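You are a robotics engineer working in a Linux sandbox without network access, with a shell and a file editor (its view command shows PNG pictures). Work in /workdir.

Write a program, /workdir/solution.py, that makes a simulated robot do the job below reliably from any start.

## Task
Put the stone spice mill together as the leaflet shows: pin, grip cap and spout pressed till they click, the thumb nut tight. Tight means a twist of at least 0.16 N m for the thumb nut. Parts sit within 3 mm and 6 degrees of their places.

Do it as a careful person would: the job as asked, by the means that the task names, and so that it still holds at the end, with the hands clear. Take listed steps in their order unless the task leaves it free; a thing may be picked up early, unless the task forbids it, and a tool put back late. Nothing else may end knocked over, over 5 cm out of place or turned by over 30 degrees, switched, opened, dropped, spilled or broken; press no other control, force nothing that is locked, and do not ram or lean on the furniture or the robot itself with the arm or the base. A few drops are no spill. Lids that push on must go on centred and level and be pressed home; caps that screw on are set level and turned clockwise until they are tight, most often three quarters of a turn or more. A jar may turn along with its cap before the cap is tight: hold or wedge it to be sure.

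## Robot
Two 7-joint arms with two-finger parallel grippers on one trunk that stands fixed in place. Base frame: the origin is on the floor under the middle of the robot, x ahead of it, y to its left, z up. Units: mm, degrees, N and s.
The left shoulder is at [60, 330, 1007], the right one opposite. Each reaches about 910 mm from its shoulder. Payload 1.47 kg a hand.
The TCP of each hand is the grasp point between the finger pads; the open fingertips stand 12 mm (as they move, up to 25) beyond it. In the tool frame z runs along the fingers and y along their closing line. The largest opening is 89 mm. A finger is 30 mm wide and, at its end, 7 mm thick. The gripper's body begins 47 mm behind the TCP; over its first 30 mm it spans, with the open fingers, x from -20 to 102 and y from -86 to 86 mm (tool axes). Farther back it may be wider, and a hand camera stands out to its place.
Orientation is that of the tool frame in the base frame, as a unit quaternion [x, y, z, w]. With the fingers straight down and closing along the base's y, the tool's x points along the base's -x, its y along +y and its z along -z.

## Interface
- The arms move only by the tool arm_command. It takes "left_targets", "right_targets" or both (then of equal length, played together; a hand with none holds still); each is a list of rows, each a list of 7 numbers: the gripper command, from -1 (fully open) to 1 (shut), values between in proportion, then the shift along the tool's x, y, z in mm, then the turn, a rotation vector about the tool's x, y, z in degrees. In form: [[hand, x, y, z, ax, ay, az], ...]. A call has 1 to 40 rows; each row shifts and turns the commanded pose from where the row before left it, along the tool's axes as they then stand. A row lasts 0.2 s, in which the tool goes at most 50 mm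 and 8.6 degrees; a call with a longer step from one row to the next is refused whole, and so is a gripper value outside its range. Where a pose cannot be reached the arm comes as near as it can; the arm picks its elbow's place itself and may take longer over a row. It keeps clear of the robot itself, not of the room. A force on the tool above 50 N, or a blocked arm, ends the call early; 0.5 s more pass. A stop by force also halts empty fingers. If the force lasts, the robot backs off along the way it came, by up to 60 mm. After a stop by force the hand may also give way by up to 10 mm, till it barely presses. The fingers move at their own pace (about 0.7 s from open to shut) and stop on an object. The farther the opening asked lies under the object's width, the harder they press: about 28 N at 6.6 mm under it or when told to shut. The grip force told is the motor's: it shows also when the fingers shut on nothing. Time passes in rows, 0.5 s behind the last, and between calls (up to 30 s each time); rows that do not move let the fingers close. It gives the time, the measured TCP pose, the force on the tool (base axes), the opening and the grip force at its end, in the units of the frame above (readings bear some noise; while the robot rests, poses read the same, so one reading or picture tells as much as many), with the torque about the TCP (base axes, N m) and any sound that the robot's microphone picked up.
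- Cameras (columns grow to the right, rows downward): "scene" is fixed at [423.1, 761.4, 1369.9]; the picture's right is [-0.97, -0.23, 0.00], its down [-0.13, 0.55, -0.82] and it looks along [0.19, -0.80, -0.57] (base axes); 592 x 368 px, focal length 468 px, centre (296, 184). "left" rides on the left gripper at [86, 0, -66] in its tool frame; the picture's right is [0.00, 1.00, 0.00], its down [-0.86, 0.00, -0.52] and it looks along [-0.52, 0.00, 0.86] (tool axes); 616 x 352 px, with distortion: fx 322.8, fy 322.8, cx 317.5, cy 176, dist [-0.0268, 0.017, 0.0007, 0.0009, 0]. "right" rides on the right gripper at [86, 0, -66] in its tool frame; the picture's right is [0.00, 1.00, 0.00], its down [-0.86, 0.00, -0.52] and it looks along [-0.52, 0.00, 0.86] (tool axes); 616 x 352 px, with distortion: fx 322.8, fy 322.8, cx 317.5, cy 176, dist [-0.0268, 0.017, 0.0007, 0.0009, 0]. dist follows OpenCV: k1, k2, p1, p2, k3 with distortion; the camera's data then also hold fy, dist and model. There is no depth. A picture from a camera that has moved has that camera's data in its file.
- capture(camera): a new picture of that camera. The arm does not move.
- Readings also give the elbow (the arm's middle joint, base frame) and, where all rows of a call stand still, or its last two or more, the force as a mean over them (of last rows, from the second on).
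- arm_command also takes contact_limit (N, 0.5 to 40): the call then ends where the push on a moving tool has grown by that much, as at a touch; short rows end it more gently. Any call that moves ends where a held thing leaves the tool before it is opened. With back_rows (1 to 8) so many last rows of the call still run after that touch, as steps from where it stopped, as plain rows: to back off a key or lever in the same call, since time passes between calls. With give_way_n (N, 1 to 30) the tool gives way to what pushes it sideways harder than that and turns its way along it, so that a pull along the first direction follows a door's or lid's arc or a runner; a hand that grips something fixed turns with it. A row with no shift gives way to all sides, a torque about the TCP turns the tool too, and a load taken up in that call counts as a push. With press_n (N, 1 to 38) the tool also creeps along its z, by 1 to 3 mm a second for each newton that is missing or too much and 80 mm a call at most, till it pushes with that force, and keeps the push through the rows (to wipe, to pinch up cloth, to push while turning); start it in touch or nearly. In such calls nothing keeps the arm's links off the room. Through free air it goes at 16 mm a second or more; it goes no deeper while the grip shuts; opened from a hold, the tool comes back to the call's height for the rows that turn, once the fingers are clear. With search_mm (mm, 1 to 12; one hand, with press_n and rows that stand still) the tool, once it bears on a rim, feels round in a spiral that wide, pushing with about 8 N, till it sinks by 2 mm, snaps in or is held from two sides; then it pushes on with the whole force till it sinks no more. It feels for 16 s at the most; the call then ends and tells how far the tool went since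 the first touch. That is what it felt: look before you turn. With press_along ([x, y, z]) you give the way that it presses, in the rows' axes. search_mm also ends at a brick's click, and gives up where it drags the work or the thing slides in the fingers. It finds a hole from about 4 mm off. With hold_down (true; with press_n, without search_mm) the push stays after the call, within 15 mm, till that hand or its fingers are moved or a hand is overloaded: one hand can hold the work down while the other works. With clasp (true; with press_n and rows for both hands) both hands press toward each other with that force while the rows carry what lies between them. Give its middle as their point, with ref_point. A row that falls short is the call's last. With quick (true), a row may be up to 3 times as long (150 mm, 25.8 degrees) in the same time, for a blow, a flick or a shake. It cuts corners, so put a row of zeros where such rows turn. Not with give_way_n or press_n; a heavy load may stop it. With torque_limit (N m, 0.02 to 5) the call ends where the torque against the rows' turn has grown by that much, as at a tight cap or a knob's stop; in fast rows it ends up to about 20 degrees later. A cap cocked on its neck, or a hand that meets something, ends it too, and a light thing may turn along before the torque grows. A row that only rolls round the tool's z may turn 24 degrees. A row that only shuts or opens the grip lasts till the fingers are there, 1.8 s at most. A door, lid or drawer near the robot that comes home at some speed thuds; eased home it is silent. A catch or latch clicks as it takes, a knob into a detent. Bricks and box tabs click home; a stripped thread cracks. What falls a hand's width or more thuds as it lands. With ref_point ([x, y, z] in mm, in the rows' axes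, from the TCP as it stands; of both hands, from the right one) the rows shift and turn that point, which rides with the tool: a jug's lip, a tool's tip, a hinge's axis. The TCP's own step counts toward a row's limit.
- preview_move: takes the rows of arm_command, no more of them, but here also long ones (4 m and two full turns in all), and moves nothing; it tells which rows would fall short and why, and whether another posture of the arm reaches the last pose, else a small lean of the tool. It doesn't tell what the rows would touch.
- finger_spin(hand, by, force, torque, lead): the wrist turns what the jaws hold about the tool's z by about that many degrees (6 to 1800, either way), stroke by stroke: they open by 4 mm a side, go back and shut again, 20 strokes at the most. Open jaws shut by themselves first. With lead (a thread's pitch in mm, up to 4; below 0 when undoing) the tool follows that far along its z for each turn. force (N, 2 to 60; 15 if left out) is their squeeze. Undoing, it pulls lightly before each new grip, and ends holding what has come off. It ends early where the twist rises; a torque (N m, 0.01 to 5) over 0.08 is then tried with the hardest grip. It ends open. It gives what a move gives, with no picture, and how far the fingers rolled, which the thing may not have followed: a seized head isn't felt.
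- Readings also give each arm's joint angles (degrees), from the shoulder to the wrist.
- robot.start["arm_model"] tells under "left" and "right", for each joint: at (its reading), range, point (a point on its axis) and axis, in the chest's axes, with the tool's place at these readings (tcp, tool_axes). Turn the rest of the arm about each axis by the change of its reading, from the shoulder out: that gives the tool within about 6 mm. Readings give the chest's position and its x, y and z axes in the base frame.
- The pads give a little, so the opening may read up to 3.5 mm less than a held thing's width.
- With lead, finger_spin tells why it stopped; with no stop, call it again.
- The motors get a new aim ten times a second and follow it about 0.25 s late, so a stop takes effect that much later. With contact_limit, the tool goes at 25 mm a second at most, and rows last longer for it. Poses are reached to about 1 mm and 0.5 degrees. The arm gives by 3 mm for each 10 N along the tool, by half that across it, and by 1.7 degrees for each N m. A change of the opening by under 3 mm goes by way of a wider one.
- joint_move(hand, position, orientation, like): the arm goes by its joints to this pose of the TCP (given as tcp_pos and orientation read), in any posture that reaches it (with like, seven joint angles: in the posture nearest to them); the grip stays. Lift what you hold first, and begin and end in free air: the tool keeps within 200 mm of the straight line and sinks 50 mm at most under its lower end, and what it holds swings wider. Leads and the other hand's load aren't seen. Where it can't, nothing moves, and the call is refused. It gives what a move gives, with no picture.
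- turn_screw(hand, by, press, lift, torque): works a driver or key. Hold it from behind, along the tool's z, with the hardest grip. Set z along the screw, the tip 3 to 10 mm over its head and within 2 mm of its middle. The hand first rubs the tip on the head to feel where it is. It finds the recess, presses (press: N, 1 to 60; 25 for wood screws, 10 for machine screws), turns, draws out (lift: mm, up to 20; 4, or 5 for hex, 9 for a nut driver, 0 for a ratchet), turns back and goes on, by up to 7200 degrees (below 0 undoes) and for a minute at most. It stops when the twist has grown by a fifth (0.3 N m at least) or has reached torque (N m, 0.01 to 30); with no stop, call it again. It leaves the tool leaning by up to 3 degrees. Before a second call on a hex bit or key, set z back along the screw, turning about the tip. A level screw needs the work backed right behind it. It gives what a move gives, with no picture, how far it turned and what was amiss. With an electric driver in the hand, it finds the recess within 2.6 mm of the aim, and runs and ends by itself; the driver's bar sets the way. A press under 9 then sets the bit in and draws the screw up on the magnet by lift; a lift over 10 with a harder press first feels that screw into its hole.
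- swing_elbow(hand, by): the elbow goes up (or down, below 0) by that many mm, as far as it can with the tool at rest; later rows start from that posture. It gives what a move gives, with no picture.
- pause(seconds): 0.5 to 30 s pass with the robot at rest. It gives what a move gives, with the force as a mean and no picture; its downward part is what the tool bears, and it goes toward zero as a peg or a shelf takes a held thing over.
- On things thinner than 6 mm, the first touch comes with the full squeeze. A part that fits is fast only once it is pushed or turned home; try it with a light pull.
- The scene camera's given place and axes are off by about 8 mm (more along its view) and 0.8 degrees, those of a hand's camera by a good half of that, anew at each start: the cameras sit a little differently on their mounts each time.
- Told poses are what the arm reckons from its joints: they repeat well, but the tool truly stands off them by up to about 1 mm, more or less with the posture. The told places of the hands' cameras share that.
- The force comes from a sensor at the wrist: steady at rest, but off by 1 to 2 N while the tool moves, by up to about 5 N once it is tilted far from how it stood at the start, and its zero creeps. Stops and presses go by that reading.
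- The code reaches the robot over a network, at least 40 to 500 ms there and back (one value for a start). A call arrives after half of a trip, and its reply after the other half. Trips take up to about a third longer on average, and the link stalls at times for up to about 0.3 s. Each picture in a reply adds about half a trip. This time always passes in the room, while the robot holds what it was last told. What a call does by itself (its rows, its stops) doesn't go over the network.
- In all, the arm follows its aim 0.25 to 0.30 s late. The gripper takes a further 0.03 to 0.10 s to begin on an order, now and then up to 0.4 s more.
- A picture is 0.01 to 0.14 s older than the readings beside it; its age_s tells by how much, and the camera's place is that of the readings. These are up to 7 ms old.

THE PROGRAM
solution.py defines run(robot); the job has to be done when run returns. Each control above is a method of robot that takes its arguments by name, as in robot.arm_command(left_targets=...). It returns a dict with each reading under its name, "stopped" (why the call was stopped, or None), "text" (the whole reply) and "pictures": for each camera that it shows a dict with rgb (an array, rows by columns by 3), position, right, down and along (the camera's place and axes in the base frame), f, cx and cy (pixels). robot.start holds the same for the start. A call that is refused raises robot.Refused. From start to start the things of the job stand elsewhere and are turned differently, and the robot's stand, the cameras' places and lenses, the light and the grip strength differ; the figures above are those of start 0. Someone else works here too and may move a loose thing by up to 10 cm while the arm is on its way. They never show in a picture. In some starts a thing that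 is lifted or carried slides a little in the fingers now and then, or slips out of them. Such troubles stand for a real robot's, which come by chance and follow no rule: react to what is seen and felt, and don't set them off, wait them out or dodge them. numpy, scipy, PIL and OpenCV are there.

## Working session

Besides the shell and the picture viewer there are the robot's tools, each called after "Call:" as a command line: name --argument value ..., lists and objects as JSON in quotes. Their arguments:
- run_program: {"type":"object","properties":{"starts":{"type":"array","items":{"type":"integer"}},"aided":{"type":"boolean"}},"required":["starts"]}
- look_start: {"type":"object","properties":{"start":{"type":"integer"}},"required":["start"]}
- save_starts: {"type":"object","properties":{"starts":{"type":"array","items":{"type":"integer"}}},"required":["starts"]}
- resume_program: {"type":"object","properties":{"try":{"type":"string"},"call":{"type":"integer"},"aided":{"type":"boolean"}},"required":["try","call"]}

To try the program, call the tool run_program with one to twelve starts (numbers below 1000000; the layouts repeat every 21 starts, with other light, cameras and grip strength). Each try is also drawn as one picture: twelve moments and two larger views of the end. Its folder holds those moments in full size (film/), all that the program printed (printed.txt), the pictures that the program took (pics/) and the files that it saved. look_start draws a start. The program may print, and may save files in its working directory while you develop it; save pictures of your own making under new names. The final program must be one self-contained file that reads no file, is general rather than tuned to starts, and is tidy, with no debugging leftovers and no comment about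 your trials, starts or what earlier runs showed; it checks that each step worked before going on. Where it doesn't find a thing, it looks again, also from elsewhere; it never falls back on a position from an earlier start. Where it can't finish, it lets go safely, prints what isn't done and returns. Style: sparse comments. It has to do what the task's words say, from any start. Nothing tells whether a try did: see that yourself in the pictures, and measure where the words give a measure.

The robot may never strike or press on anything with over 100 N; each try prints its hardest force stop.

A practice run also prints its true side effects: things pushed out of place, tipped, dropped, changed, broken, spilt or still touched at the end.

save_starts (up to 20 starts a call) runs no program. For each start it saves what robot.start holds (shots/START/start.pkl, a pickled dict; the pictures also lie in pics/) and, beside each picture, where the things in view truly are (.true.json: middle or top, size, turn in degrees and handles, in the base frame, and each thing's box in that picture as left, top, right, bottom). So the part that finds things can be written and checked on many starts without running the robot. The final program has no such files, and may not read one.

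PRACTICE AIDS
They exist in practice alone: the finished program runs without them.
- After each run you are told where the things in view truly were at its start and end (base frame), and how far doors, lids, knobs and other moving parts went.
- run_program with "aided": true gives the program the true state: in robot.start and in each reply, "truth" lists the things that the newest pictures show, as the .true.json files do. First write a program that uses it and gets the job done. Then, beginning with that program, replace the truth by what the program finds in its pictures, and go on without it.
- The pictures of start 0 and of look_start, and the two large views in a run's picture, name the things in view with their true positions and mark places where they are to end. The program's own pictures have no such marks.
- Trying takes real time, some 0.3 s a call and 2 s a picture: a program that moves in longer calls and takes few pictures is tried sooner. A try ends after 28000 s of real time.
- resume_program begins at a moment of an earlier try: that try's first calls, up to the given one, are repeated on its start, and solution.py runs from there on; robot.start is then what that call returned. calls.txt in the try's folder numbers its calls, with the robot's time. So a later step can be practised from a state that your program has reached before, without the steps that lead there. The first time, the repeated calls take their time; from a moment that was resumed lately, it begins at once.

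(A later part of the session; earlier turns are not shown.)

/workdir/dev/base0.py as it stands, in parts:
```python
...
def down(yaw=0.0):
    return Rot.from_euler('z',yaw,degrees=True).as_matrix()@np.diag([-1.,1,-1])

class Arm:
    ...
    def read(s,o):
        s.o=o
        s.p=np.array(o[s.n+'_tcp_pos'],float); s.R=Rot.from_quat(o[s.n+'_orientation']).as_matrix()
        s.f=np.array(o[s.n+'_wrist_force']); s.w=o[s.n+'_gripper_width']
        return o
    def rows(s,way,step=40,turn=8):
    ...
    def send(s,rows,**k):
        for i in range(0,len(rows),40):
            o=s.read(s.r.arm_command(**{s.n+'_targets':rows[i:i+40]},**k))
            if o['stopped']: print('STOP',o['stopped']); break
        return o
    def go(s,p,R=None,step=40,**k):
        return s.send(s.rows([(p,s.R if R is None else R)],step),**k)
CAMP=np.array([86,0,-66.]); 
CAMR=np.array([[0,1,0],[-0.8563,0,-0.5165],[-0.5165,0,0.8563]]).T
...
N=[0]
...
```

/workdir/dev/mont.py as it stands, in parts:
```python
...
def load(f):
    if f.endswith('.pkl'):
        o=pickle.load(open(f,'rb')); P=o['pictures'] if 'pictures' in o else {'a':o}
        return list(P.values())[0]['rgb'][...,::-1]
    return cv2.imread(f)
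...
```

View /tmp/m1.png

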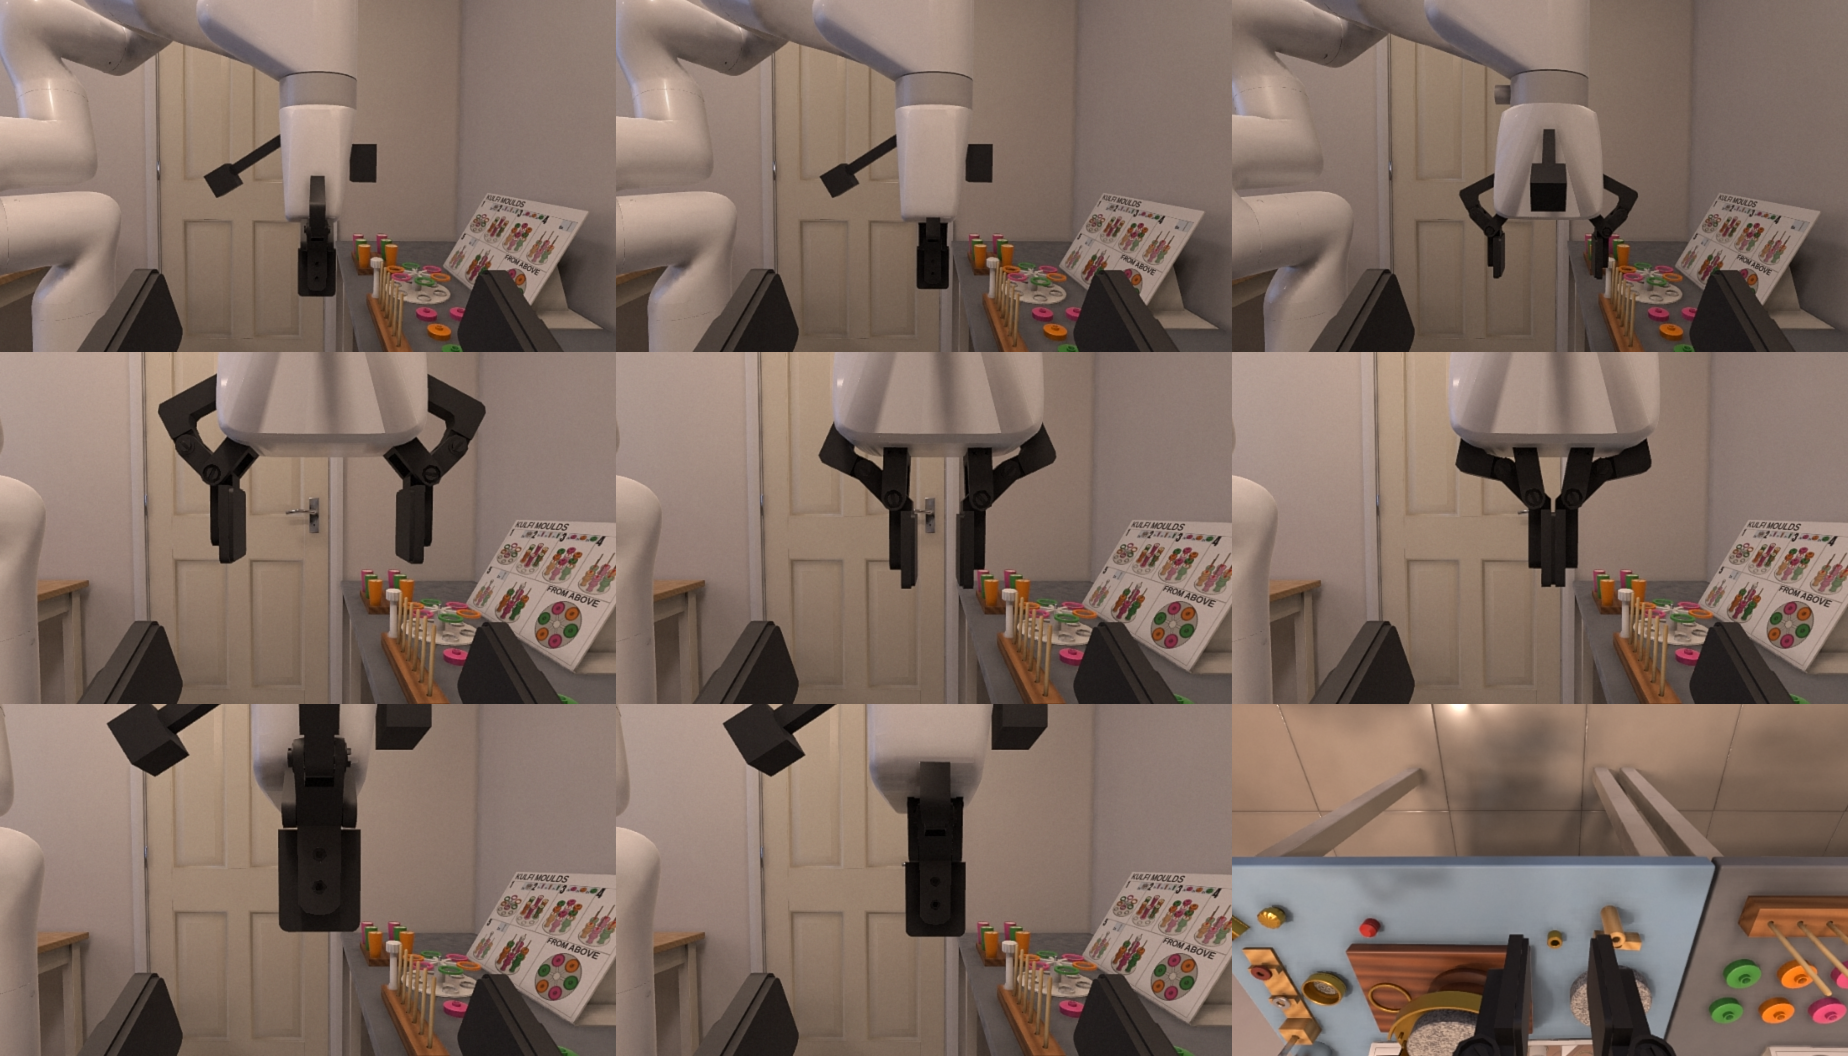

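View /tmp/m.png

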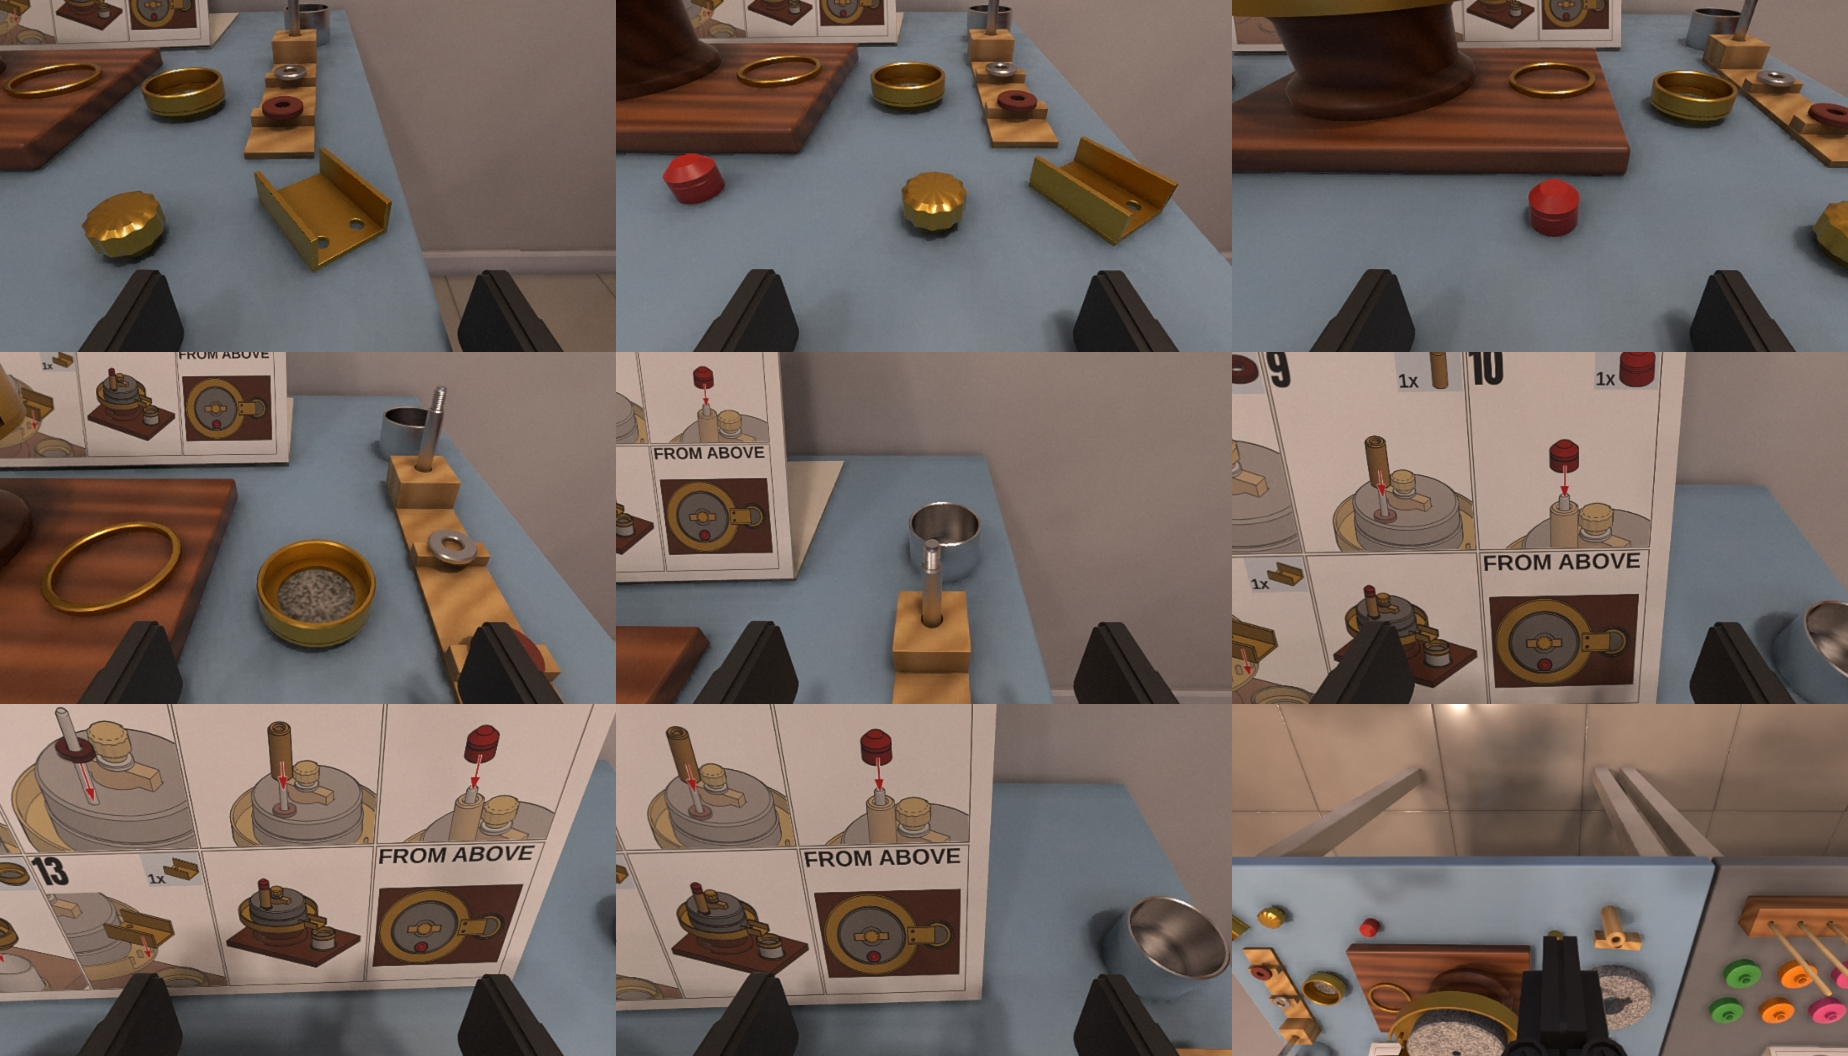

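```bash
cd /workdir/dev; cat > c1.py <<'E'
import pickle,glob,numpy as np
from scipy.spatial.transform import Rotation as Rot
np.set_printoptions(precision=2,suppress=True,linewidth=160)
for s in range(0,21,3):
    o=pickle.load(open(f'../shots/{s}/start.pkl','rb'))
    for n in ('left','right'):
        P=o['pictures'][n]; R=Rot.from_quat(o[n+'_orientation']).as_matrix()
        C=np.stack([P['right'],P['down'],P['along']],1)
        print(s,n,R.T@(P['position']-o[n+'_tcp_pos']),(R.T@C)[:,2],P['f'],P['fy'],P['cx'],P['cy'],P['dist'],P['rgb'].shape)
for f in sorted(glob.glob('../runs/006*/*.pkl'))[14:]:
    o=pickle.load(open(f,'rb')); n=list(o['pictures'])[0]; P=o['pictures'][n]; l=o['last']
    R=Rot.from_quat(l[n+'_orientation']).as_matrix();C=np.stack([P['right'],P['down'],P['along']],1)
    print(f[-14:],n,R.T@(P['position']-l[n+'_tcp_pos']),(R.T@C)[:,2]*100,(R.T@C)[:,0]*100,P['age_s'])
E
python3 c1.py; python3 -c "
import cv2,scipy,numpy;print(cv2.__version__,scipy.__version__,numpy.__version__)
import importlib
for m in ['torch','sklearn','numba','matplotlib','mujoco','skimage']:
    try: importlib.import_module(m);print(m,'yes')
    except Exception as e: print(m,'no')
"; which gcc cc
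```

```text
0 left [ 87.7  -1.  -65.3] [-0.52  0.    0.86] 322.8 322.8 317.5 176.0 [-0.03  0.02  0.    0.    0.  ] (352, 616, 3)
0 right [ 86.3    0.33 -67.1 ] [-0.52  0.    0.86] 322.8 322.8 317.5 176.0 [-0.03  0.02  0.    0.    0.  ] (352, 616, 3)
3 left [ 86.93  -1.67 -65.83] [-0.52 -0.    0.86] 322.8 322.8 317.5 176.0 [-0.03  0.02  0.    0.    0.  ] (352, 616, 3)
3 right [ 86.4   0.4 -67.3] [-0.52 -0.    0.86] 322.8 322.8 317.5 176.0 [-0.03  0.02  0.    0.    0.  ] (352, 616, 3)
6 left [ 87.6    0.88 -65.8 ] [-0.52  0.    0.86] 322.8 322.8 317.5 176.0 [-0.03  0.02  0.    0.    0.  ] (352, 616, 3)
6 right [ 86.3   0.1 -66.8] [-0.52 -0.    0.86] 322.8 322.8 317.5 176.0 [-0.03  0.02  0.    0.    0.  ] (352, 616, 3)
9 left [ 86.8    1.53 -65.9 ] [-0.52  0.    0.86] 322.8 322.8 317.5 176.0 [-0.03  0.02  0.    0.    0.  ] (352, 616, 3)
9 right [ 86.3   -0.35 -67.  ] [-0.52  0.    0.86] 322.8 322.8 317.5 176.0 [-0.03  0.02  0.    0.    0.  ] (352, 616, 3)
12 left [ 85.5    0.33 -65.6 ] [-0.52  0.    0.86] 322.8 322.8 317.5 176.0 [-0.03  0.02  0.    0.    0.  ] (352, 616, 3)
12 right [ 86.63  -0.41 -67.23] [-0.52  0.    0.86] 322.8 322.8 317.5 176.0 [-0.03  0.02  0.    0.    0.  ] (352, 616, 3)
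15 left [ 85.8   0.8 -65.5] [-0.52 -0.    0.85] 322.8 322.8 317.5 176.0 [-0.03  0.02  0.    0.    0.  ] (352, 616, 3)
15 right [ 86.57   0.07 -66.77] [-0.52 -0.    0.86] 322.8 322.8 317.5 176.0 [-0.03  0.02  0.    0.    0.  ] (352, 616, 3)
18 left [ 85.1  -0.5 -65.7] [-0.52 -0.    0.86] 322.8 322.8 317.5 176.0 [-0.03  0.02  0.    0.    0.  ] (352, 616, 3)
18 right [ 86.6   0.2 -67.3] [-0.52 -0.    0.86] 322.8 322.8 317.5 176.0 [-0.03  0.02  0.    0.    0.  ] (352, 616, 3)
4_gripnear.pkl right [ 86.97   0.04 -65.37] [-51.52   0.26  85.71] [  0.05 100.    -0.28] 0.016
5_gripnear.pkl right [ 87.06   0.04 -65.33] [-51.52   0.26  85.71] [  0.04 100.    -0.28] 0.043
6_gripnear.pkl right [ 87.06   0.04 -65.33] [-51.52   0.26  85.71] [  0.04 100.    -0.28] 0.024
7_gripnear.pkl right [ 87.06   0.04 -65.33] [-51.52   0.26  85.71] [  0.04 100.    -0.28] 0.025
0/018_part.pkl right [ 86.98   0.46 -66.18] [-51.68  -0.51  85.61] [ -1.   100.    -0.01] 0.019
0/019_part.pkl right [ 87.14  -0.1  -66.57] [-51.57  -0.03  85.67] [ -0.22 100.    -0.11] 0.046
0/020_part.pkl right [ 87.27  -0.34 -66.28] [-51.67   0.01  85.62] [ -0.1  100.    -0.07] 0.044
0/021_part.pkl right [ 87.51  -0.54 -66.61] [-51.51   0.13  85.72] [ -0.03 100.    -0.17] 0.036
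0/022_part.pkl right [ 87.34  -0.27 -66.36] [-51.67   0.02  85.62] [ -0.21 100.    -0.13] 0.046
0/023_leaf.pkl right [ 86.94  -0.61 -66.63] [-51.72   0.09  85.59] [ -0.12 100.    -0.17] 0.04
0/024_leaf.pkl right [ 87.22  -0.2  -66.39] [-51.84  -0.15  85.51] [ -0.46 100.    -0.1 ] 0.037
0/025_leaf.pkl right [ 87.03  -0.08 -66.47] [-51.7    0.01  85.6 ] [ -0.12 100.    -0.09] 0.041
4.12.0 1.16.1 2.3.5
torch no
sklearn no
numba no
matplotlib no
mujoco yes
skimage nowhich: no gcc in (/usr/local/sbin:/usr/local/bin:/usr/sbin:/usr/bin:/sbin:/bin)
which: no cc in (/usr/local/sbin:/usr/local/bin:/usr/sbin:/usr/bin:/sbin:/bin)
```

```bash
cd /workdir/dev; cat >> base0.py <<'E'
def pose(psi,th):
    return (Rot.from_euler('z',psi,degrees=True)*Rot.from_euler('y',-th,degrees=True)).as_matrix()@np.diag([1.,-1,-1])
def snap2(robot,A,cam,tag):
    o=robot.capture(camera=cam); o['last']=A.o
    pickle.dump(o,open(f'{N[0]:03d}_{tag}.pkl','wb')); N[0]+=1
E
cat base0.py > ../solution.py; cat >> ../solution.py <<'E'
def run(robot):
    L=Arm(robot,'left'); R=Arm(robot,'right')
    for A,s in ((L,1),(R,-1)):
        A.go([430,s*300,1050],down(s*90)); A.go([450,s*300,1050],pose(0,20))
    for A,s in ((L,1),(R,-1)):
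        A.read(robot.pause(seconds=0.5))
        for g in (-1,-0.4,0.2,0.6,-1):
            A.g=g; A.send([[g,0,0,0,0,0,0]]*4); snap2(robot,A,A.n,'fing')
        rad=-22 if s==1 else 32
        V=[(0,31,220),(0,31,160),(0,45,170),(25,35,170),(-25,35,170),(0,20,170),(45,35,190),(-45,35,190),(0,31,280)]
        if s==1: V+=[(0,5,200),(90,10,260),(180,-10,250)]
        for dp,th,d in V:
            Q=pose(rad+dp,th); p=np.array([702,79,830])-Q@CAMR[:,2]*d-Q@CAMP
            pv=robot.preview_move(**{A.n+'_targets':A.rows([(p,Q)])[:40]})
            if dp==0 and th==31 and d==220: print(pv)
            A.go(p,Q); a=A.p.copy(); Ra=A.R
            A.read(robot.pause(seconds=1)); b=A.p.copy()
            snap2(robot,A,A.n,'cal')
            print(dp,th,d,np.round(p,1),np.round(a-p,1),np.round(b-p,1),np.round(Rot.from_matrix(A.R@Q.T).as_rotvec(degrees=True),2),A.o[A.n+'_joint angles'],A.f)
        A.go([560,s*200,1020],down(s*90)); A.go([450,s*350,1050],pose(0,20))
E
```

```text
(no output)
```

Call:
run_program --starts '[0]' --aided true

```text
start 0: the program ran to its end; ended at 177 s after 114 calls; force stops 0; side effects: none; picture: runs/007_start0/film.png
truly, at the start (base frame, mm): spice mill base middle [702.0, 44.0, 782.0], turned -90.0 degrees; top millstone middle [710.0, 286.0, 778.0], turned -61.0 degrees; brass spacer middle [597.0, 203.0, 738.0], turned -29.0 degrees; drive bar middle [597.0, 285.0, 740.0], turned -95.0 degrees; steel washer middle [720.0, -215.0, 745.0], turned -90.0 degrees; leather washer middle [655.0, -215.0, 745.0], turned -90.0 degrees; mill grip middle [557.0, 272.0, 757.0], turned -90.0 degrees; flour cup middle [866.0, -224.0, 748.0], turned 73.0 degrees; flour sieve middle [691.0, -140.0, 740.0], turned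 -67.0 degrees; pivot pin middle [790.0, -215.0, 773.0], turned 180.0 degrees; thumb nut middle [559.0, -160.0, 739.0], turned -78.0 degrees; grip cap middle [579.0, -41.0, 739.0], turned -124.0 degrees; flour spout middle [574.0, -238.0, 739.0], turned 33.0 degrees; kulfi stick middle [556.0, 464.0, 798.0], turned -90.0 degrees; parts rest middle [715.0, -215.0, 743.0], turned 180.0 degrees; kulfi stick middle [556.0, 500.0, 798.0], turned -90.0 degrees
truly, at the end (base frame, mm): spice mill base middle [728.0, 58.0, 782.0], turned -90.0 degrees; top millstone middle [710.0, 286.0, 778.0], turned -61.0 degrees; brass spacer middle [597.0, 203.0, 738.0], turned -29.0 degrees; drive bar middle [597.0, 285.0, 740.0], turned -95.0 degrees; steel washer middle [720.0, -215.0, 745.0], turned -90.0 degrees; leather washer middle [655.0, -215.0, 745.0], turned -90.0 degrees; mill grip middle [557.0, 272.0, 757.0], turned -90.0 degrees; flour cup middle [866.0, -224.0, 748.0], turned 73.0 degrees; flour sieve middle [691.0, -140.0, 740.0], turned -67.0 degrees; pivot pin middle [790.0, -215.0, 773.0], turned 180.0 degrees; thumb nut middle [559.0, -160.0, 739.0], turned -78.0 degrees; grip cap middle [579.0, -41.0, 739.0], turned -124.0 degrees; flour spout middle [574.0, -238.0, 739.0], turned 33.0 degrees; spice mill leaflet middle [928.0, 97.0, 863.0], turned -88.0 degrees; parts rest middle [715.0, -215.0, 743.0], turned 180.0 degrees
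 [730.0, 785.0]}, {'name': 'flour cup', 'centre': [866.0, -224.0, 748.0], 'size': [52.0, 52.0, 36.0], 'yaw': 73.0, 'tilt': 0, 'foot_top_z': [730.0, 766.0]}, {'name': 'flour sieve', 'centre': [691.0, -140.0, 740.0], 'size': [56.0, 56.0, 21.0], 'yaw': -67.0, 'tilt': 0, 'foot_top_z': [730.0, 751.0]}, {'name': 'pivot pin', 'centre': [790.0, -215.0, 773.0], 'size': [10.0, 10.0, 76.0], 'yaw': 180.0, 'tilt': 0, 'foot_top_z': [735.0, 810.0]}, {'name': 'thumb nut', 'centre': [559.0, -160.0, 739.0], 'size': [28.0, 28.0, 19.0], 'yaw': -78.0, 'tilt': 0, 'foot_top_z': [730.0, 749.0]}, {'name': 'grip cap', 'centre': [579.0, -41.0, 739.0], 'size': [22.0, 22.0, 19.0], 'yaw': -124.0, 'tilt': 0, 'foot_top_z': [730.0, 749.0]}, {'name': 'flour spout', 'centre': [574.0, -238.0, 739.0], 'size': [49.0, 38.0, 18.0], 'yaw': 33.0, 'tilt': 0, 'foot_top_z': [730.0, 748.0]}, {'name': 'spice mill leaflet', 'centre': [928.0, 97.0, 863.0], 'size': [420.0, 193.0, 265.0], 'yaw': -88.0, 'tilt': 0, 'foot_top_z': [730.0, 995.0]}, {'name': 'parts rest', 'centre': [715.0, -215.0, 743.0], 'size': [190.0, 40.0, 26.0], 'yaw': 180.0, 'tilt': 0, 'foot_top_z': [730.0, 756.0]}], 'pictures': {}}
0 31 220 [668.6  58.1 949.1] [-4.2 -6.2  2.1] [-4.2 -5.4  2. ] [ 1.51 -0.65  2.52] [36.0, 29.3, -4.6, 93.1, 9.3, 25.6, -8.9] [-20.4 -19.6   4.2]
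0 31 160 [668.5  58.1 889.1] [ 4.4  3.3 -1.3] [ 4.3  3.4 -2. ] [-0.65  0.47 -2.43] [39.9, 37.4, -8.5, 90.4, 6.2, 22.5, -0.2] [-1.8 -3.7 -0.5]
0 45 170 [655.4  49.9 887.5] [-0.8  1.8  0.8] [-1.   0.6  0.9] [-0.68  0.05 -0.1 ] [36.4, 32.5, -3.0, 108.2, 7.1, -5.1, -4.8] [-2.   0.4 -1.1]
25 35 170 [677.9  42.  896.2] [-0.2  1.1 -0.2] [0.5 0.1 0.1] [-0.14 -0.01 -0.19] [5.1, 39.2, 28.8, 92.3, 1.7, 21.9, -34.9] [-0.7 -1.  -0.6]
-25 35 170 [658.2  73.6 896.2] [ 1.9 -9.2 -0.7] [ 2.  -9.2 -0.7] [ 2.2  -0.72  0.66] [54.5, 36.7, -23.1, 95.1, -9.5, 18.5, 40.7] [ -6.7 -11.6  -1.9]
0 20 170 [680.4  65.5 905.4] [-19.2   1.   -9.5] [-19.1   0.9  -9.5] [  6.44 -13.25 -20.97] [51.4, 36.4, -19.7, 94.0, -8.5, 19.7, 35.1] [ -8.9 -11.6  -2.4]
45 35 190 [691.8  34.6 916.2] [-0.8  7.7  2.3] [-0.6  7.6  1.9] [-1.69  1.12 -1.01] [3.1, 46.0, 32.2, 75.1, 5.8, 43.4, -56.7] [ 0.4 -1.4 -0.1]
-45 35 190 [657.6  89.2 916.2] [  8.5 -25.3  -0.3] [  8.8 -24.8  -0.6] [ 1.94 -1.37 26.3 ] [48.4, 34.1, -16.9, 94.8, -9.7, 18.1, 32.8] [-14.1 -19.2  -1.4]
0 31 280 [ 668.7   58.2 1009.1] [ -2.5   4.5 -79.5] [ -2.5   4.6 -79.4] [  0.48  -3.17 -12.39] [44.4, 32.6, -12.3, 92.6, -8.5, 22.9, 23.0] [-11.6 -16.2 -18.7]
```

```bash
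cd /workdir/runs/007_start0; cut -c1-330 printed.txt | head -16
```

```text
{'stopped': None, 'text': 'every row is in reach', 'every row is in reach': '', 'truth': [{'name': 'spice mill base', 'centre': [702.0, 44.0, 782.0], 'size': [250.0, 180.0, 104.0], 'yaw': -90.0, 'tilt': 0, 'foot_top_z': [730.0, 834.0]}, {'name': 'top millstone', 'centre': [710.0, 286.0, 778.0], 'size': [120.0, 120.0, 97.0], 'yaw
0 31 220 [665.5  93.7 949.1] [-1.4 -1.  -2.2] [-1.1 -0.4 -1.6] [ 0.03  0.15 -0.02] [6.9, 18.4, 15.1, 110.0, -9.8, 21.6, 6.1] [ 0.4 -0.1  0.6]
0 31 160 [665.4  93.8 889.1] [-0.6 -0.1  0.4] [-0.7 -0.2  0.5] [ 0.03  0.15 -0.02] [9.2, 23.9, 11.9, 112.4, -13.3, 13.6, 8.9] [0.3 0.2 0.4]
0 45 170 [651.   99.6 887.5] [ 0.4 -0.5 -0.1] [ 0.7  0.  -0.3] [ 0.08  0.21 -0.07] [21.9, 22.5, -4.3, 125.0, -18.4, -12.8, 16.3] [0.  0.1 0.5]
25 35 170 [657.9  76.7 896.2] [0.1 0.4 0.7] [-0.4  0.1  0.6] [ 0.2  -0.16 -0.18] [61.2, 28.5, -38.8, 112.5, -5.0, 14.2, 38.0] [0.  0.  0.5]
-25 35 170 [671.9 111.3 896.2] [-0.4  0.1 -0. ] [-0.3  0.2 -0.1] [-0.38 -0.36  0.23] [-12.9, 27.0, 33.2, 111.8, 16.3, 15.3, -48.0] [ 0.3 -0.1  0.3]
0 20 170 [678.3  88.6 905.4] [ 0.6  0.1 -0.1] [ 0.4 -0.1 -0.1] [ 0.07  0.05 -0.22] [16.9, 27.8, 5.0, 96.9, -3.3, 35.6, 1.1] [ 0.3  0.1 -0.3]
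45 35 190 [660.1  61.2 916.2] [ 0.4  0.1 -0.4] [ 0.3 -0.  -0.4] [0.26 0.25 0.2 ] [49.9, 28.6, -23.0, 98.9, -29.5, 37.0, 75.5] [ 0.  -0.2  0.3]
-45 35 190 [684.2 120.9 916.2] [-0.1 -0.5  0.2] [ 0.1 -0.1 -0.1] [-0.19 -0.05  0.01] [-30.2, 38.3, 51.1, 99.7, 0.9, 33.7, -58.9] [ 0.1 -0.1  0.1]
0 31 280 [ 665.6   93.7 1009.1] [-0.4  0.3  0.3] [-0.3  0.5  0.1] [ 0.15 -0.13 -0.22] [-3.8, 15.2, 27.0, 105.2, -12.2, 30.5, 7.1] [ 0.  -0.3  0.3]
0 5 200 [709.5  76.  936.4] [ 0.5 -0.6 -1.1] [ 0.7 -0.3 -0.5] [-0.43  0.06  0.28] [10.0, 48.5, 22.1, 54.6, -16.8, 74.4, 6.5] [0.2 0.2 0.3]
90 10 260 [709.6  97.9 992.6] [-1.9 -0.5 -2.8] [-1.9 -0.4 -2.9] [ 0.05 -0.13 -3.85] [23.4, 58.7, 0.4, 24.4, -10.5, 96.2, 86.5] [-0.2  0.   0.4]
180 -10 250 [638.8 104.5 968.3] [-0.6 -0.1  0.1] [-0.3 -0.   0.1] [ 0.08 -0.07 -0.21] [32.6, 22.3, -13.7, 91.0, 6.4, 57.4, 175.2] [ 0.3 -0.2  0.1]
{'stopped': None, 'text': 'every row is in reach', 'every row is in reach': '', 'truth': [{'name': 'spice mill base', 'centre': [728.0, 58.0, 782.0], 'size': [250.0, 180.0, 104.0], 'yaw': -90.0, 'tilt': 0, 'foot_top_z': [730.0, 834.0]}, {'name': 'top millstone', 'centre': [710.0, 286.0, 778.0], 'size': [120.0, 120.0, 97.0], 'yaw
0 31 220 [668.6  58.1 949.1] [-4.2 -6.2  2.1] [-4.2 -5.4  2. ] [ 1.51 -0.65  2.52] [36.0, 29.3, -4.6, 93.1, 9.3, 25.6, -8.9] [-20.4 -19.6   4.2]
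0 31 160 [668.5  58.1 889.1] [ 4.4  3.3 -1.3] [ 4.3  3.4 -2. ] [-0.65  0.47 -2.43] [39.9, 37.4, -8.5, 90.4, 6.2, 22.5, -0.2] [-1.8 -3.7 -0.5]
```

View /workdir/runs/007_start0/film.png

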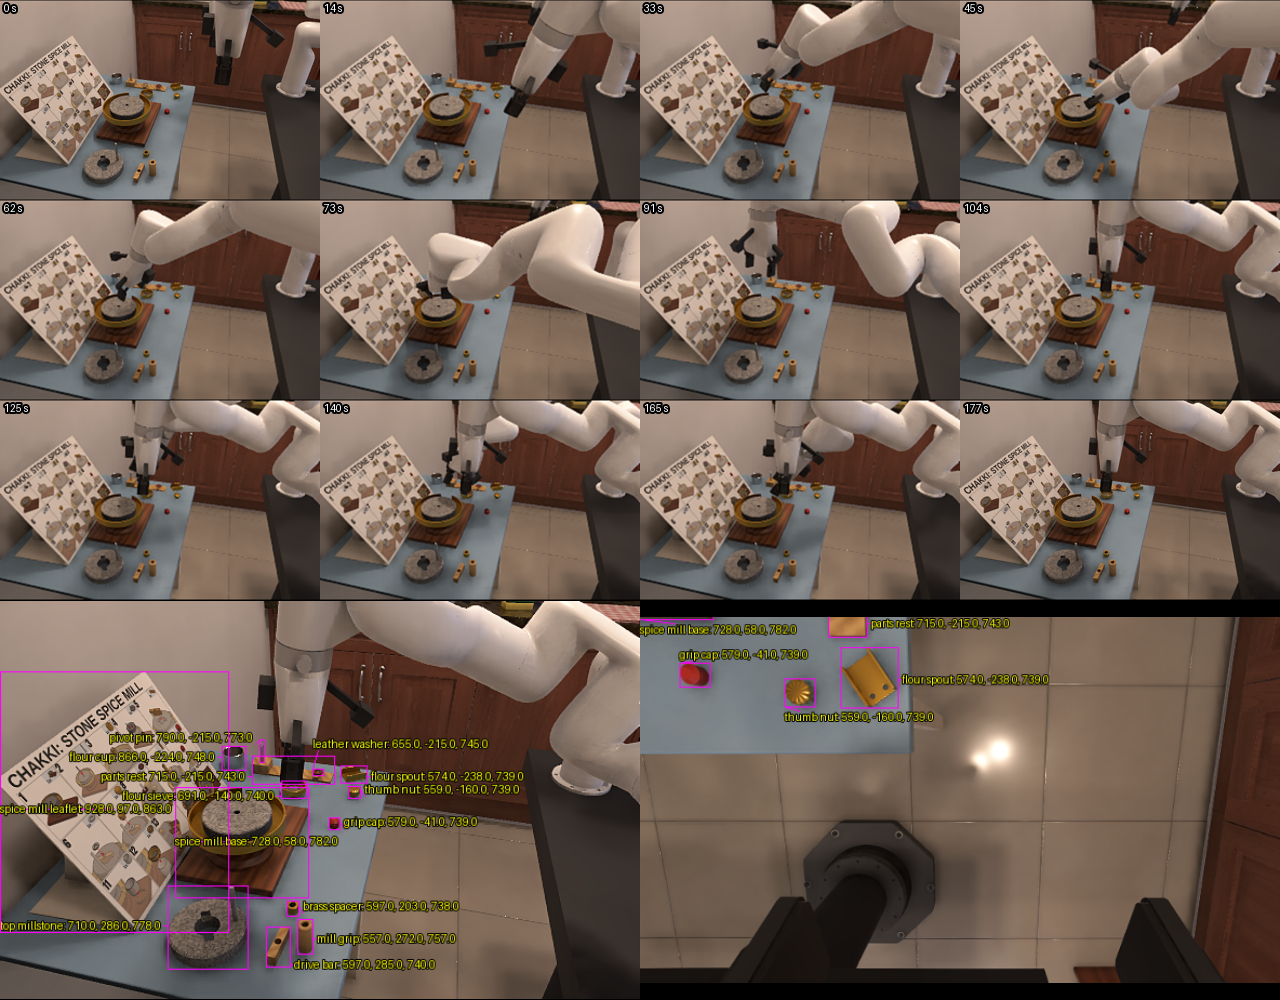

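```bash
cd /workdir/dev; cat > c2.py <<'E'
import pickle,glob,numpy as np,cv2,sys
from scipy.spatial.transform import Rotation as Rot
from scipy.optimize import least_squares
np.set_printoptions(precision=2,suppress=True,linewidth=160)
O=[pickle.load(open(f,'rb')) for f in sorted(glob.glob('../runs/007*/*cal.pkl'))]
for o in O:
    n=list(o['pictures'])[0]; P=o['pictures'][n]; l=o['last']
    R=Rot.from_quat(l[n+'_orientation']).as_matrix();C=np.stack([P['right'],P['down'],P['along']],1)
    print(n,[t['centre'] for t in o['truth'] if 'base' in t['name']],l['time_s'],R.T@(P['position']-l[n+'_tcp_pos']),(R.T@C)[:,2]*100,(R.T@C)[:,0]*100)
E
python3 c2.py
```

```text
left [[702.0, 44.0, 782.0]] 35.2 [ 85.38   1.06 -66.18] [-51.85  -0.08  85.51] [-0.23 99.99 -0.04]
left [[728.0, 58.0, 782.0]] 40.1 [ 85.75   1.45 -66.08] [-51.82  -0.13  85.53] [ -0.28 100.01  -0.01]
left [[728.0, 58.0, 782.0]] 45.5 [ 85.61   1.38 -66.5 ] [-51.8   -0.18  85.54] [ -0.11 100.     0.14]
left [[728.0, 58.0, 782.0]] 50.9 [ 85.08   0.89 -66.79] [-51.61  -0.04  85.65] [ -0.26 100.    -0.1 ]
left [[728.0, 58.0, 782.0]] 56.6 [ 86.2    1.61 -65.75] [-51.94  -0.08  85.45] [ -0.29 100.    -0.08]
left [[728.0, 58.0, 782.0]] 62.0 [ 85.67   1.19 -66.16] [-51.79  -0.06  85.54] [ -0.14 100.    -0.02]
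left [[728.0, 58.0, 782.0]] 67.9 [ 84.92   0.55 -66.98] [-51.56  -0.08  85.69] [ -0.37 100.    -0.12]
left [[728.0, 58.0, 782.0]] 75.1 [ 86.53   1.63 -65.62] [-51.91  -0.07  85.47] [ -0.26 100.    -0.09]
left [[728.0, 58.0, 782.0]] 80.8 [ 85.67   1.51 -66.42] [-51.71  -0.16  85.59] [ -0.15 100.01   0.09]
left [[728.0, 58.0, 782.0]] 86.3 [ 85.9    1.51 -65.71] [-51.81  -0.26  85.53] [ -0.3  100.01   0.12]
left [[728.0, 58.0, 782.0]] 93.3 [ 84.92  -0.53 -66.14] [-51.59  -0.2   85.66] [ -0.25 100.     0.08]
left [[728.0, 58.0, 782.0]] 100.3 [ 87.08  -1.16 -65.98] [-51.6    0.08  85.66] [ -0.14 100.01  -0.18]
right [[728.0, 58.0, 782.0]] 126.7 [ 87.25  -0.14 -67.01] [-51.66  -0.13  85.62] [ -0.18 100.     0.05]
right [[728.0, 58.0, 782.0]] 131.8 [ 86.92  -0.08 -66.8 ] [-51.72  -0.24  85.59] [ -0.26 100.     0.12]
right [[728.0, 58.0, 782.0]] 136.5 [ 87.22  -0.27 -66.66] [-51.7   -0.13  85.59] [ -0.33 100.    -0.06]
right [[728.0, 58.0, 782.0]] 141.6 [ 86.99   0.03 -66.61] [-51.55  -0.12  85.68] [ -0.28 100.    -0.03]
right [[728.0, 58.0, 782.0]] 147.3 [ 87.03  -0.57 -66.99] [-51.8   -0.1   85.54] [ -0.35 100.    -0.11]
right [[728.0, 58.0, 782.0]] 152.0 [ 86.92  -0.09 -66.89] [-51.68  -0.19  85.61] [ -0.24 100.01   0.07]
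right [[728.0, 58.0, 782.0]] 158.2 [ 87.34   0.01 -66.98] [-51.51  -0.19  85.71] [ -0.21 100.01   0.11]
right [[728.0, 58.0, 782.0]] 164.6 [ 87.12   0.18 -66.95] [-51.67  -0.19  85.61] [ -0.28 100.     0.05]
right [[728.0, 58.0, 782.0]] 169.7 [ 87.35  -0.55 -67.12] [-51.75  -0.02  85.57] [ -0.34 100.    -0.19]
```

```bash
cd /workdir/dev; cat > c3.py <<'E'
import pickle,glob,numpy as np,cv2,sys
from scipy.spatial.transform import Rotation as Rot
from scipy.optimize import least_squares
np.set_printoptions(precision=2,suppress=True,linewidth=160)
OO=[pickle.load(open(f,'rb')) for f in sorted(glob.glob('../runs/007*/*cal.pkl'))]
CAMP=np.array([86,0,-66.]); CAMR=Rot.from_matrix(np.array([[0,1,0],[-0.8563,0,-0.5165],[-0.5165,0,0.8563]]).T).as_matrix()
for n,O in (('left',OO[1:12]),('right',OO[12:])):
    Ps=[o['pictures'][n] for o in O]; P=Ps[0]
    K=np.array([[P['f'],0,P['cx']],[0,P['fy'],P['cy']],[0,0,1]]); D=np.array(P['dist'])
    told=[(Rot.from_matrix(np.stack([P['right'],P['down'],P['along']],1)).as_matrix(),P['position']) for P in Ps]
    tcp=[]
    for o in O:
        l=o['last'];R=Rot.from_quat(l[n+'_orientation']).as_matrix(); tcp.append((R@CAMR,l[n+'_tcp_pos']+R@CAMP))
    sift=cv2.SIFT_create(contrastThreshold=0.01)
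    F=[]
    for P,(C,p) in zip(Ps,told):
        g=cv2.cvtColor(P['rgb'],cv2.COLOR_RGB2GRAY)
        k,d=sift.detectAndCompute(g,None); uv=np.array([q.pt for q in k])-0.25
        x=cv2.undistortPoints(uv[:,None].astype(float),K,D)[:,0]
        r=np.c_[x,np.ones(len(x))]@C.T; W=p+r*((834-p[2])/r[:,2])[:,None]
        m=np.linalg.norm(W[:,:2]-[728,93],axis=1)<55
        F.append((x[m],d[m],W[m]))
    M=[]
    for i in range(len(F)):
        for j in range(i):
            mm=[a for a,b in cv2.BFMatcher().knnMatch(F[i][1],F[j][1],k=2) if a.distance<.75*b.distance]
            a=np.array([m.queryIdx for m in mm]);b=np.array([m.trainIdx for m in mm])
            if len(a)<15: continue
            H,ok=cv2.findHomography(F[i][0][a],F[j][0][b],cv2.RANSAC,1/323); ok=ok[:,0]>0
            if ok.sum()>12: M.append((i,j,F[i][0][a[ok]],F[j][0][b[ok]]))
    print(n,len(M),sum(len(m[2]) for m in M))
    for nm,poses in (('cam',told),('tcp',tcp)):
      for free in (0,1):
        def res(x):
            dR=Rot.from_rotvec(x[:3]/100).as_matrix(); z=834+x[6]; out=[]
            Q=[(C@dR,p+C@x[3:6]) for C,p in poses]
            if free:
                e=x[7:].reshape(-1,6); Q=[(Rot.from_rotvec(np.radians(ee[:3])).as_matrix()@C,p+ee[3:]) for (C,p),ee in zip(Q,e)]
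                out.append((e/[.15,.15,.15,.5,.5,.5]).ravel()*.3)
            for i,j,a,b in M:
                W=[]
                for k,u in ((i,a),(j,b)):
                    r=np.c_[u,np.ones(len(u))]@Q[k][0].T; W.append(Q[k][1]+r*((z-Q[k][1][2])/r[:,2])[:,None])
                out.append((W[0]-W[1])[:,:2].ravel())
            return np.concatenate(out)
        s=least_squares(res,np.zeros(7+free*6*len(O)),loss='soft_l1',f_scale=.5)
        print(nm,free,'rot deg',np.degrees(s.x[:3]/100),'t',s.x[3:6],'dz',s.x[6].round(2),'rms',np.sqrt(np.mean(s.fun**2)).round(3))
        if free: print(s.x[7:].reshape(-1,6).std(0))
E
python3 c3.py
```

```text
left 55 27192
cam 0 rot deg [ 0.04  0.13 -1.12] t [-4.44 -4.98 -3.18] dz -0.09 rms 0.245
cam 1 rot deg [ 0.06 -0.04 -0.09] t [ -4.05   1.77 144.29] dz -14.47 rms 0.251
[ 0.05  0.03  0.02  5.63  2.51 27.45]
tcp 0 rot deg [ 0.04 -0.04 -0.33] t [-3.64 -5.18 -4.52] dz 0.57 rms 0.253
tcp 1 rot deg [ 0.   -0.07  0.01] t [ -3.99   1.69 143.21] dz -13.78 rms 0.25
[ 0.04  0.05  0.06  5.68  2.49 27.38]
right 36 20690
cam 0 rot deg [0.24 0.11 0.26] t [-1.05 -4.45 14.09] dz 0.81 rms 0.193
cam 1 rot deg [ 0.49 -0.12 -0.46] t [ -0.67   7.14 166.6 ] dz -18.35 rms 0.181
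[ 0.02  0.02  0.01  2.82  1.29 17.25]
tcp 0 rot deg [ 0.44  0.15 -0.36] t [-1.13 -4.14 14.47] dz -0.08 rms 0.169
tcp 1 rot deg [ 0.46 -0.08 -0.17] t [ -0.32   6.83 166.75] dz -19.67 rms 0.179
[ 0.02  0.02  0.04  2.8   1.35 17.11]
```

```bash
cd /workdir/dev; cat > off.py <<'E'
import pickle,glob,numpy as np,cv2,sys
from scipy.spatial.transform import Rotation as Rot
from scipy.optimize import least_squares
np.set_printoptions(precision=2,suppress=True,linewidth=160)
CAMP=np.array([86,0,-66.]); CAMR=Rot.from_matrix(np.array([[0,1,0],[-0.8563,0,-0.5165],[-0.5165,0,0.8563]]).T).as_matrix()
CAL={'left':([0.04,-0.04,-0.33],[-3.64,-5.18,-4.52]),'right':([0.44,0.15,-0.36],[-1.13,-4.14,14.47])}
class V:
    def __init__(s,f):
        o=pickle.load(open(glob.glob(f)[0],'rb')); n=list(o['pictures'])[0]; P=o['pictures'][n]; s.n=n; s.o=o
        s.K=np.array([[P['f'],0,P['cx']],[0,P['fy'],P['cy']],[0,0,1]]); s.D=np.array(P['dist']); s.rgb=P['rgb']
        if 'last' in o:
            l=o['last'];R=Rot.from_quat(l[n+'_orientation']).as_matrix(); C,p=R@CAMR,l[n+'_tcp_pos']+R@CAMP
        else:
            C=Rot.from_matrix(np.stack([P['right'],P['down'],P['along']],1)).as_matrix()@Rot.from_rotvec([0,0,0.0025]).as_matrix(); p=P['position']+([1.1,1.2,0] if n=='left' else np.array([-.4,.2,0]))
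        s.C=C@Rot.from_rotvec(np.radians(CAL[n][0])).as_matrix(); s.p=p+C@CAL[n][1]
    def proj(s,X):
        X=np.asarray(X,float); c=(X.reshape(-1,3)-s.p)@s.C; x=c[:,:2]/c[:,2:]; r2=(x**2).sum(1,keepdims=True); k1,k2,p1,p2,_=s.D
        d=x*(1+k1*r2+k2*r2**2)+np.c_[2*p1*x[:,0]*x[:,1]+p2*(r2[:,0]+2*x[:,0]**2),p1*(r2[:,0]+2*x[:,1]**2)+2*p2*x[:,0]*x[:,1]]
        return (d*[s.K[0,0],s.K[1,1]]+s.K[:2,2]).reshape(X.shape[:-1]+(2,))
    def warp(s,o,ex,ey,half,sc,grid=10):
        hx,hy=half if hasattr(half,'__len__') else (half,half)
        a=np.arange(-hx*sc,hx*sc)/sc; b=np.arange(-hy*sc,hy*sc)/sc
        X=np.asarray(o,float)+a[None,:,None]*np.array(ex,float)-b[:,None,None]*np.array(ey,float)
        uv=s.proj(X).astype(np.float32); im=cv2.remap(s.rgb,uv[...,0],uv[...,1],cv2.INTER_CUBIC)[...,::-1].copy()
        im=(255*(im/255.)**.7).astype(np.uint8)
        for k in range(-200,201,grid):
            for l in range(-200,201,grid):
                cv2.drawMarker(im,(int((k+hx)*sc),int((l+hy)*sc)),(0,255,0) if k or l else (0,0,255),cv2.MARKER_CROSS,5 if k and l else 9,1)
        return im
    def top(s,c,half,sc,yaw=-90,grid=10):
        a=np.radians(yaw); return s.warp(c,[np.cos(a),np.sin(a),0],[-np.sin(a),np.cos(a),0],half,sc,grid)
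    def side(s,c,half,sc,grid=10):
        d=np.asarray(c,float)-s.p; d[2]=0; d/=np.linalg.norm(d); return s.warp(c,[d[1],-d[0],0],[0,0,1],half,sc,grid)
def show(ims,cols,f='/tmp/m.png'):
    h=max(i.shape[0] for i in ims); w=max(i.shape[1] for i in ims)
    ims=[cv2.copyMakeBorder(i,0,h-i.shape[0],0,w-i.shape[1],0) for i in ims]
    while len(ims)%cols: ims.append(ims[0]*0)
    cv2.imwrite(f,np.vstack([np.hstack(ims[i:i+cols]) for i in range(0,len(ims),cols)]))
E
cat > c4.py <<'E'
from off import *
r5='../runs/005_start0/%03d*';r6='../runs/006_start0/%03d*';r7='../runs/007_start0/%03d*'
show([V(r5%9).top([702,79,834],100,3),V(r5%11).top([710,286,758],75,4,-61),V(r5%13).top([702,-30,745],75,4),
 V(r5%15).top([574,-238,732],30,10,33,5),V(r6%21).side([790,-215,775],50,6),V(r5%14).top([715,-215,743],100,3,180)],3)
E
python3 c4.py
```

```text
(no output)
```

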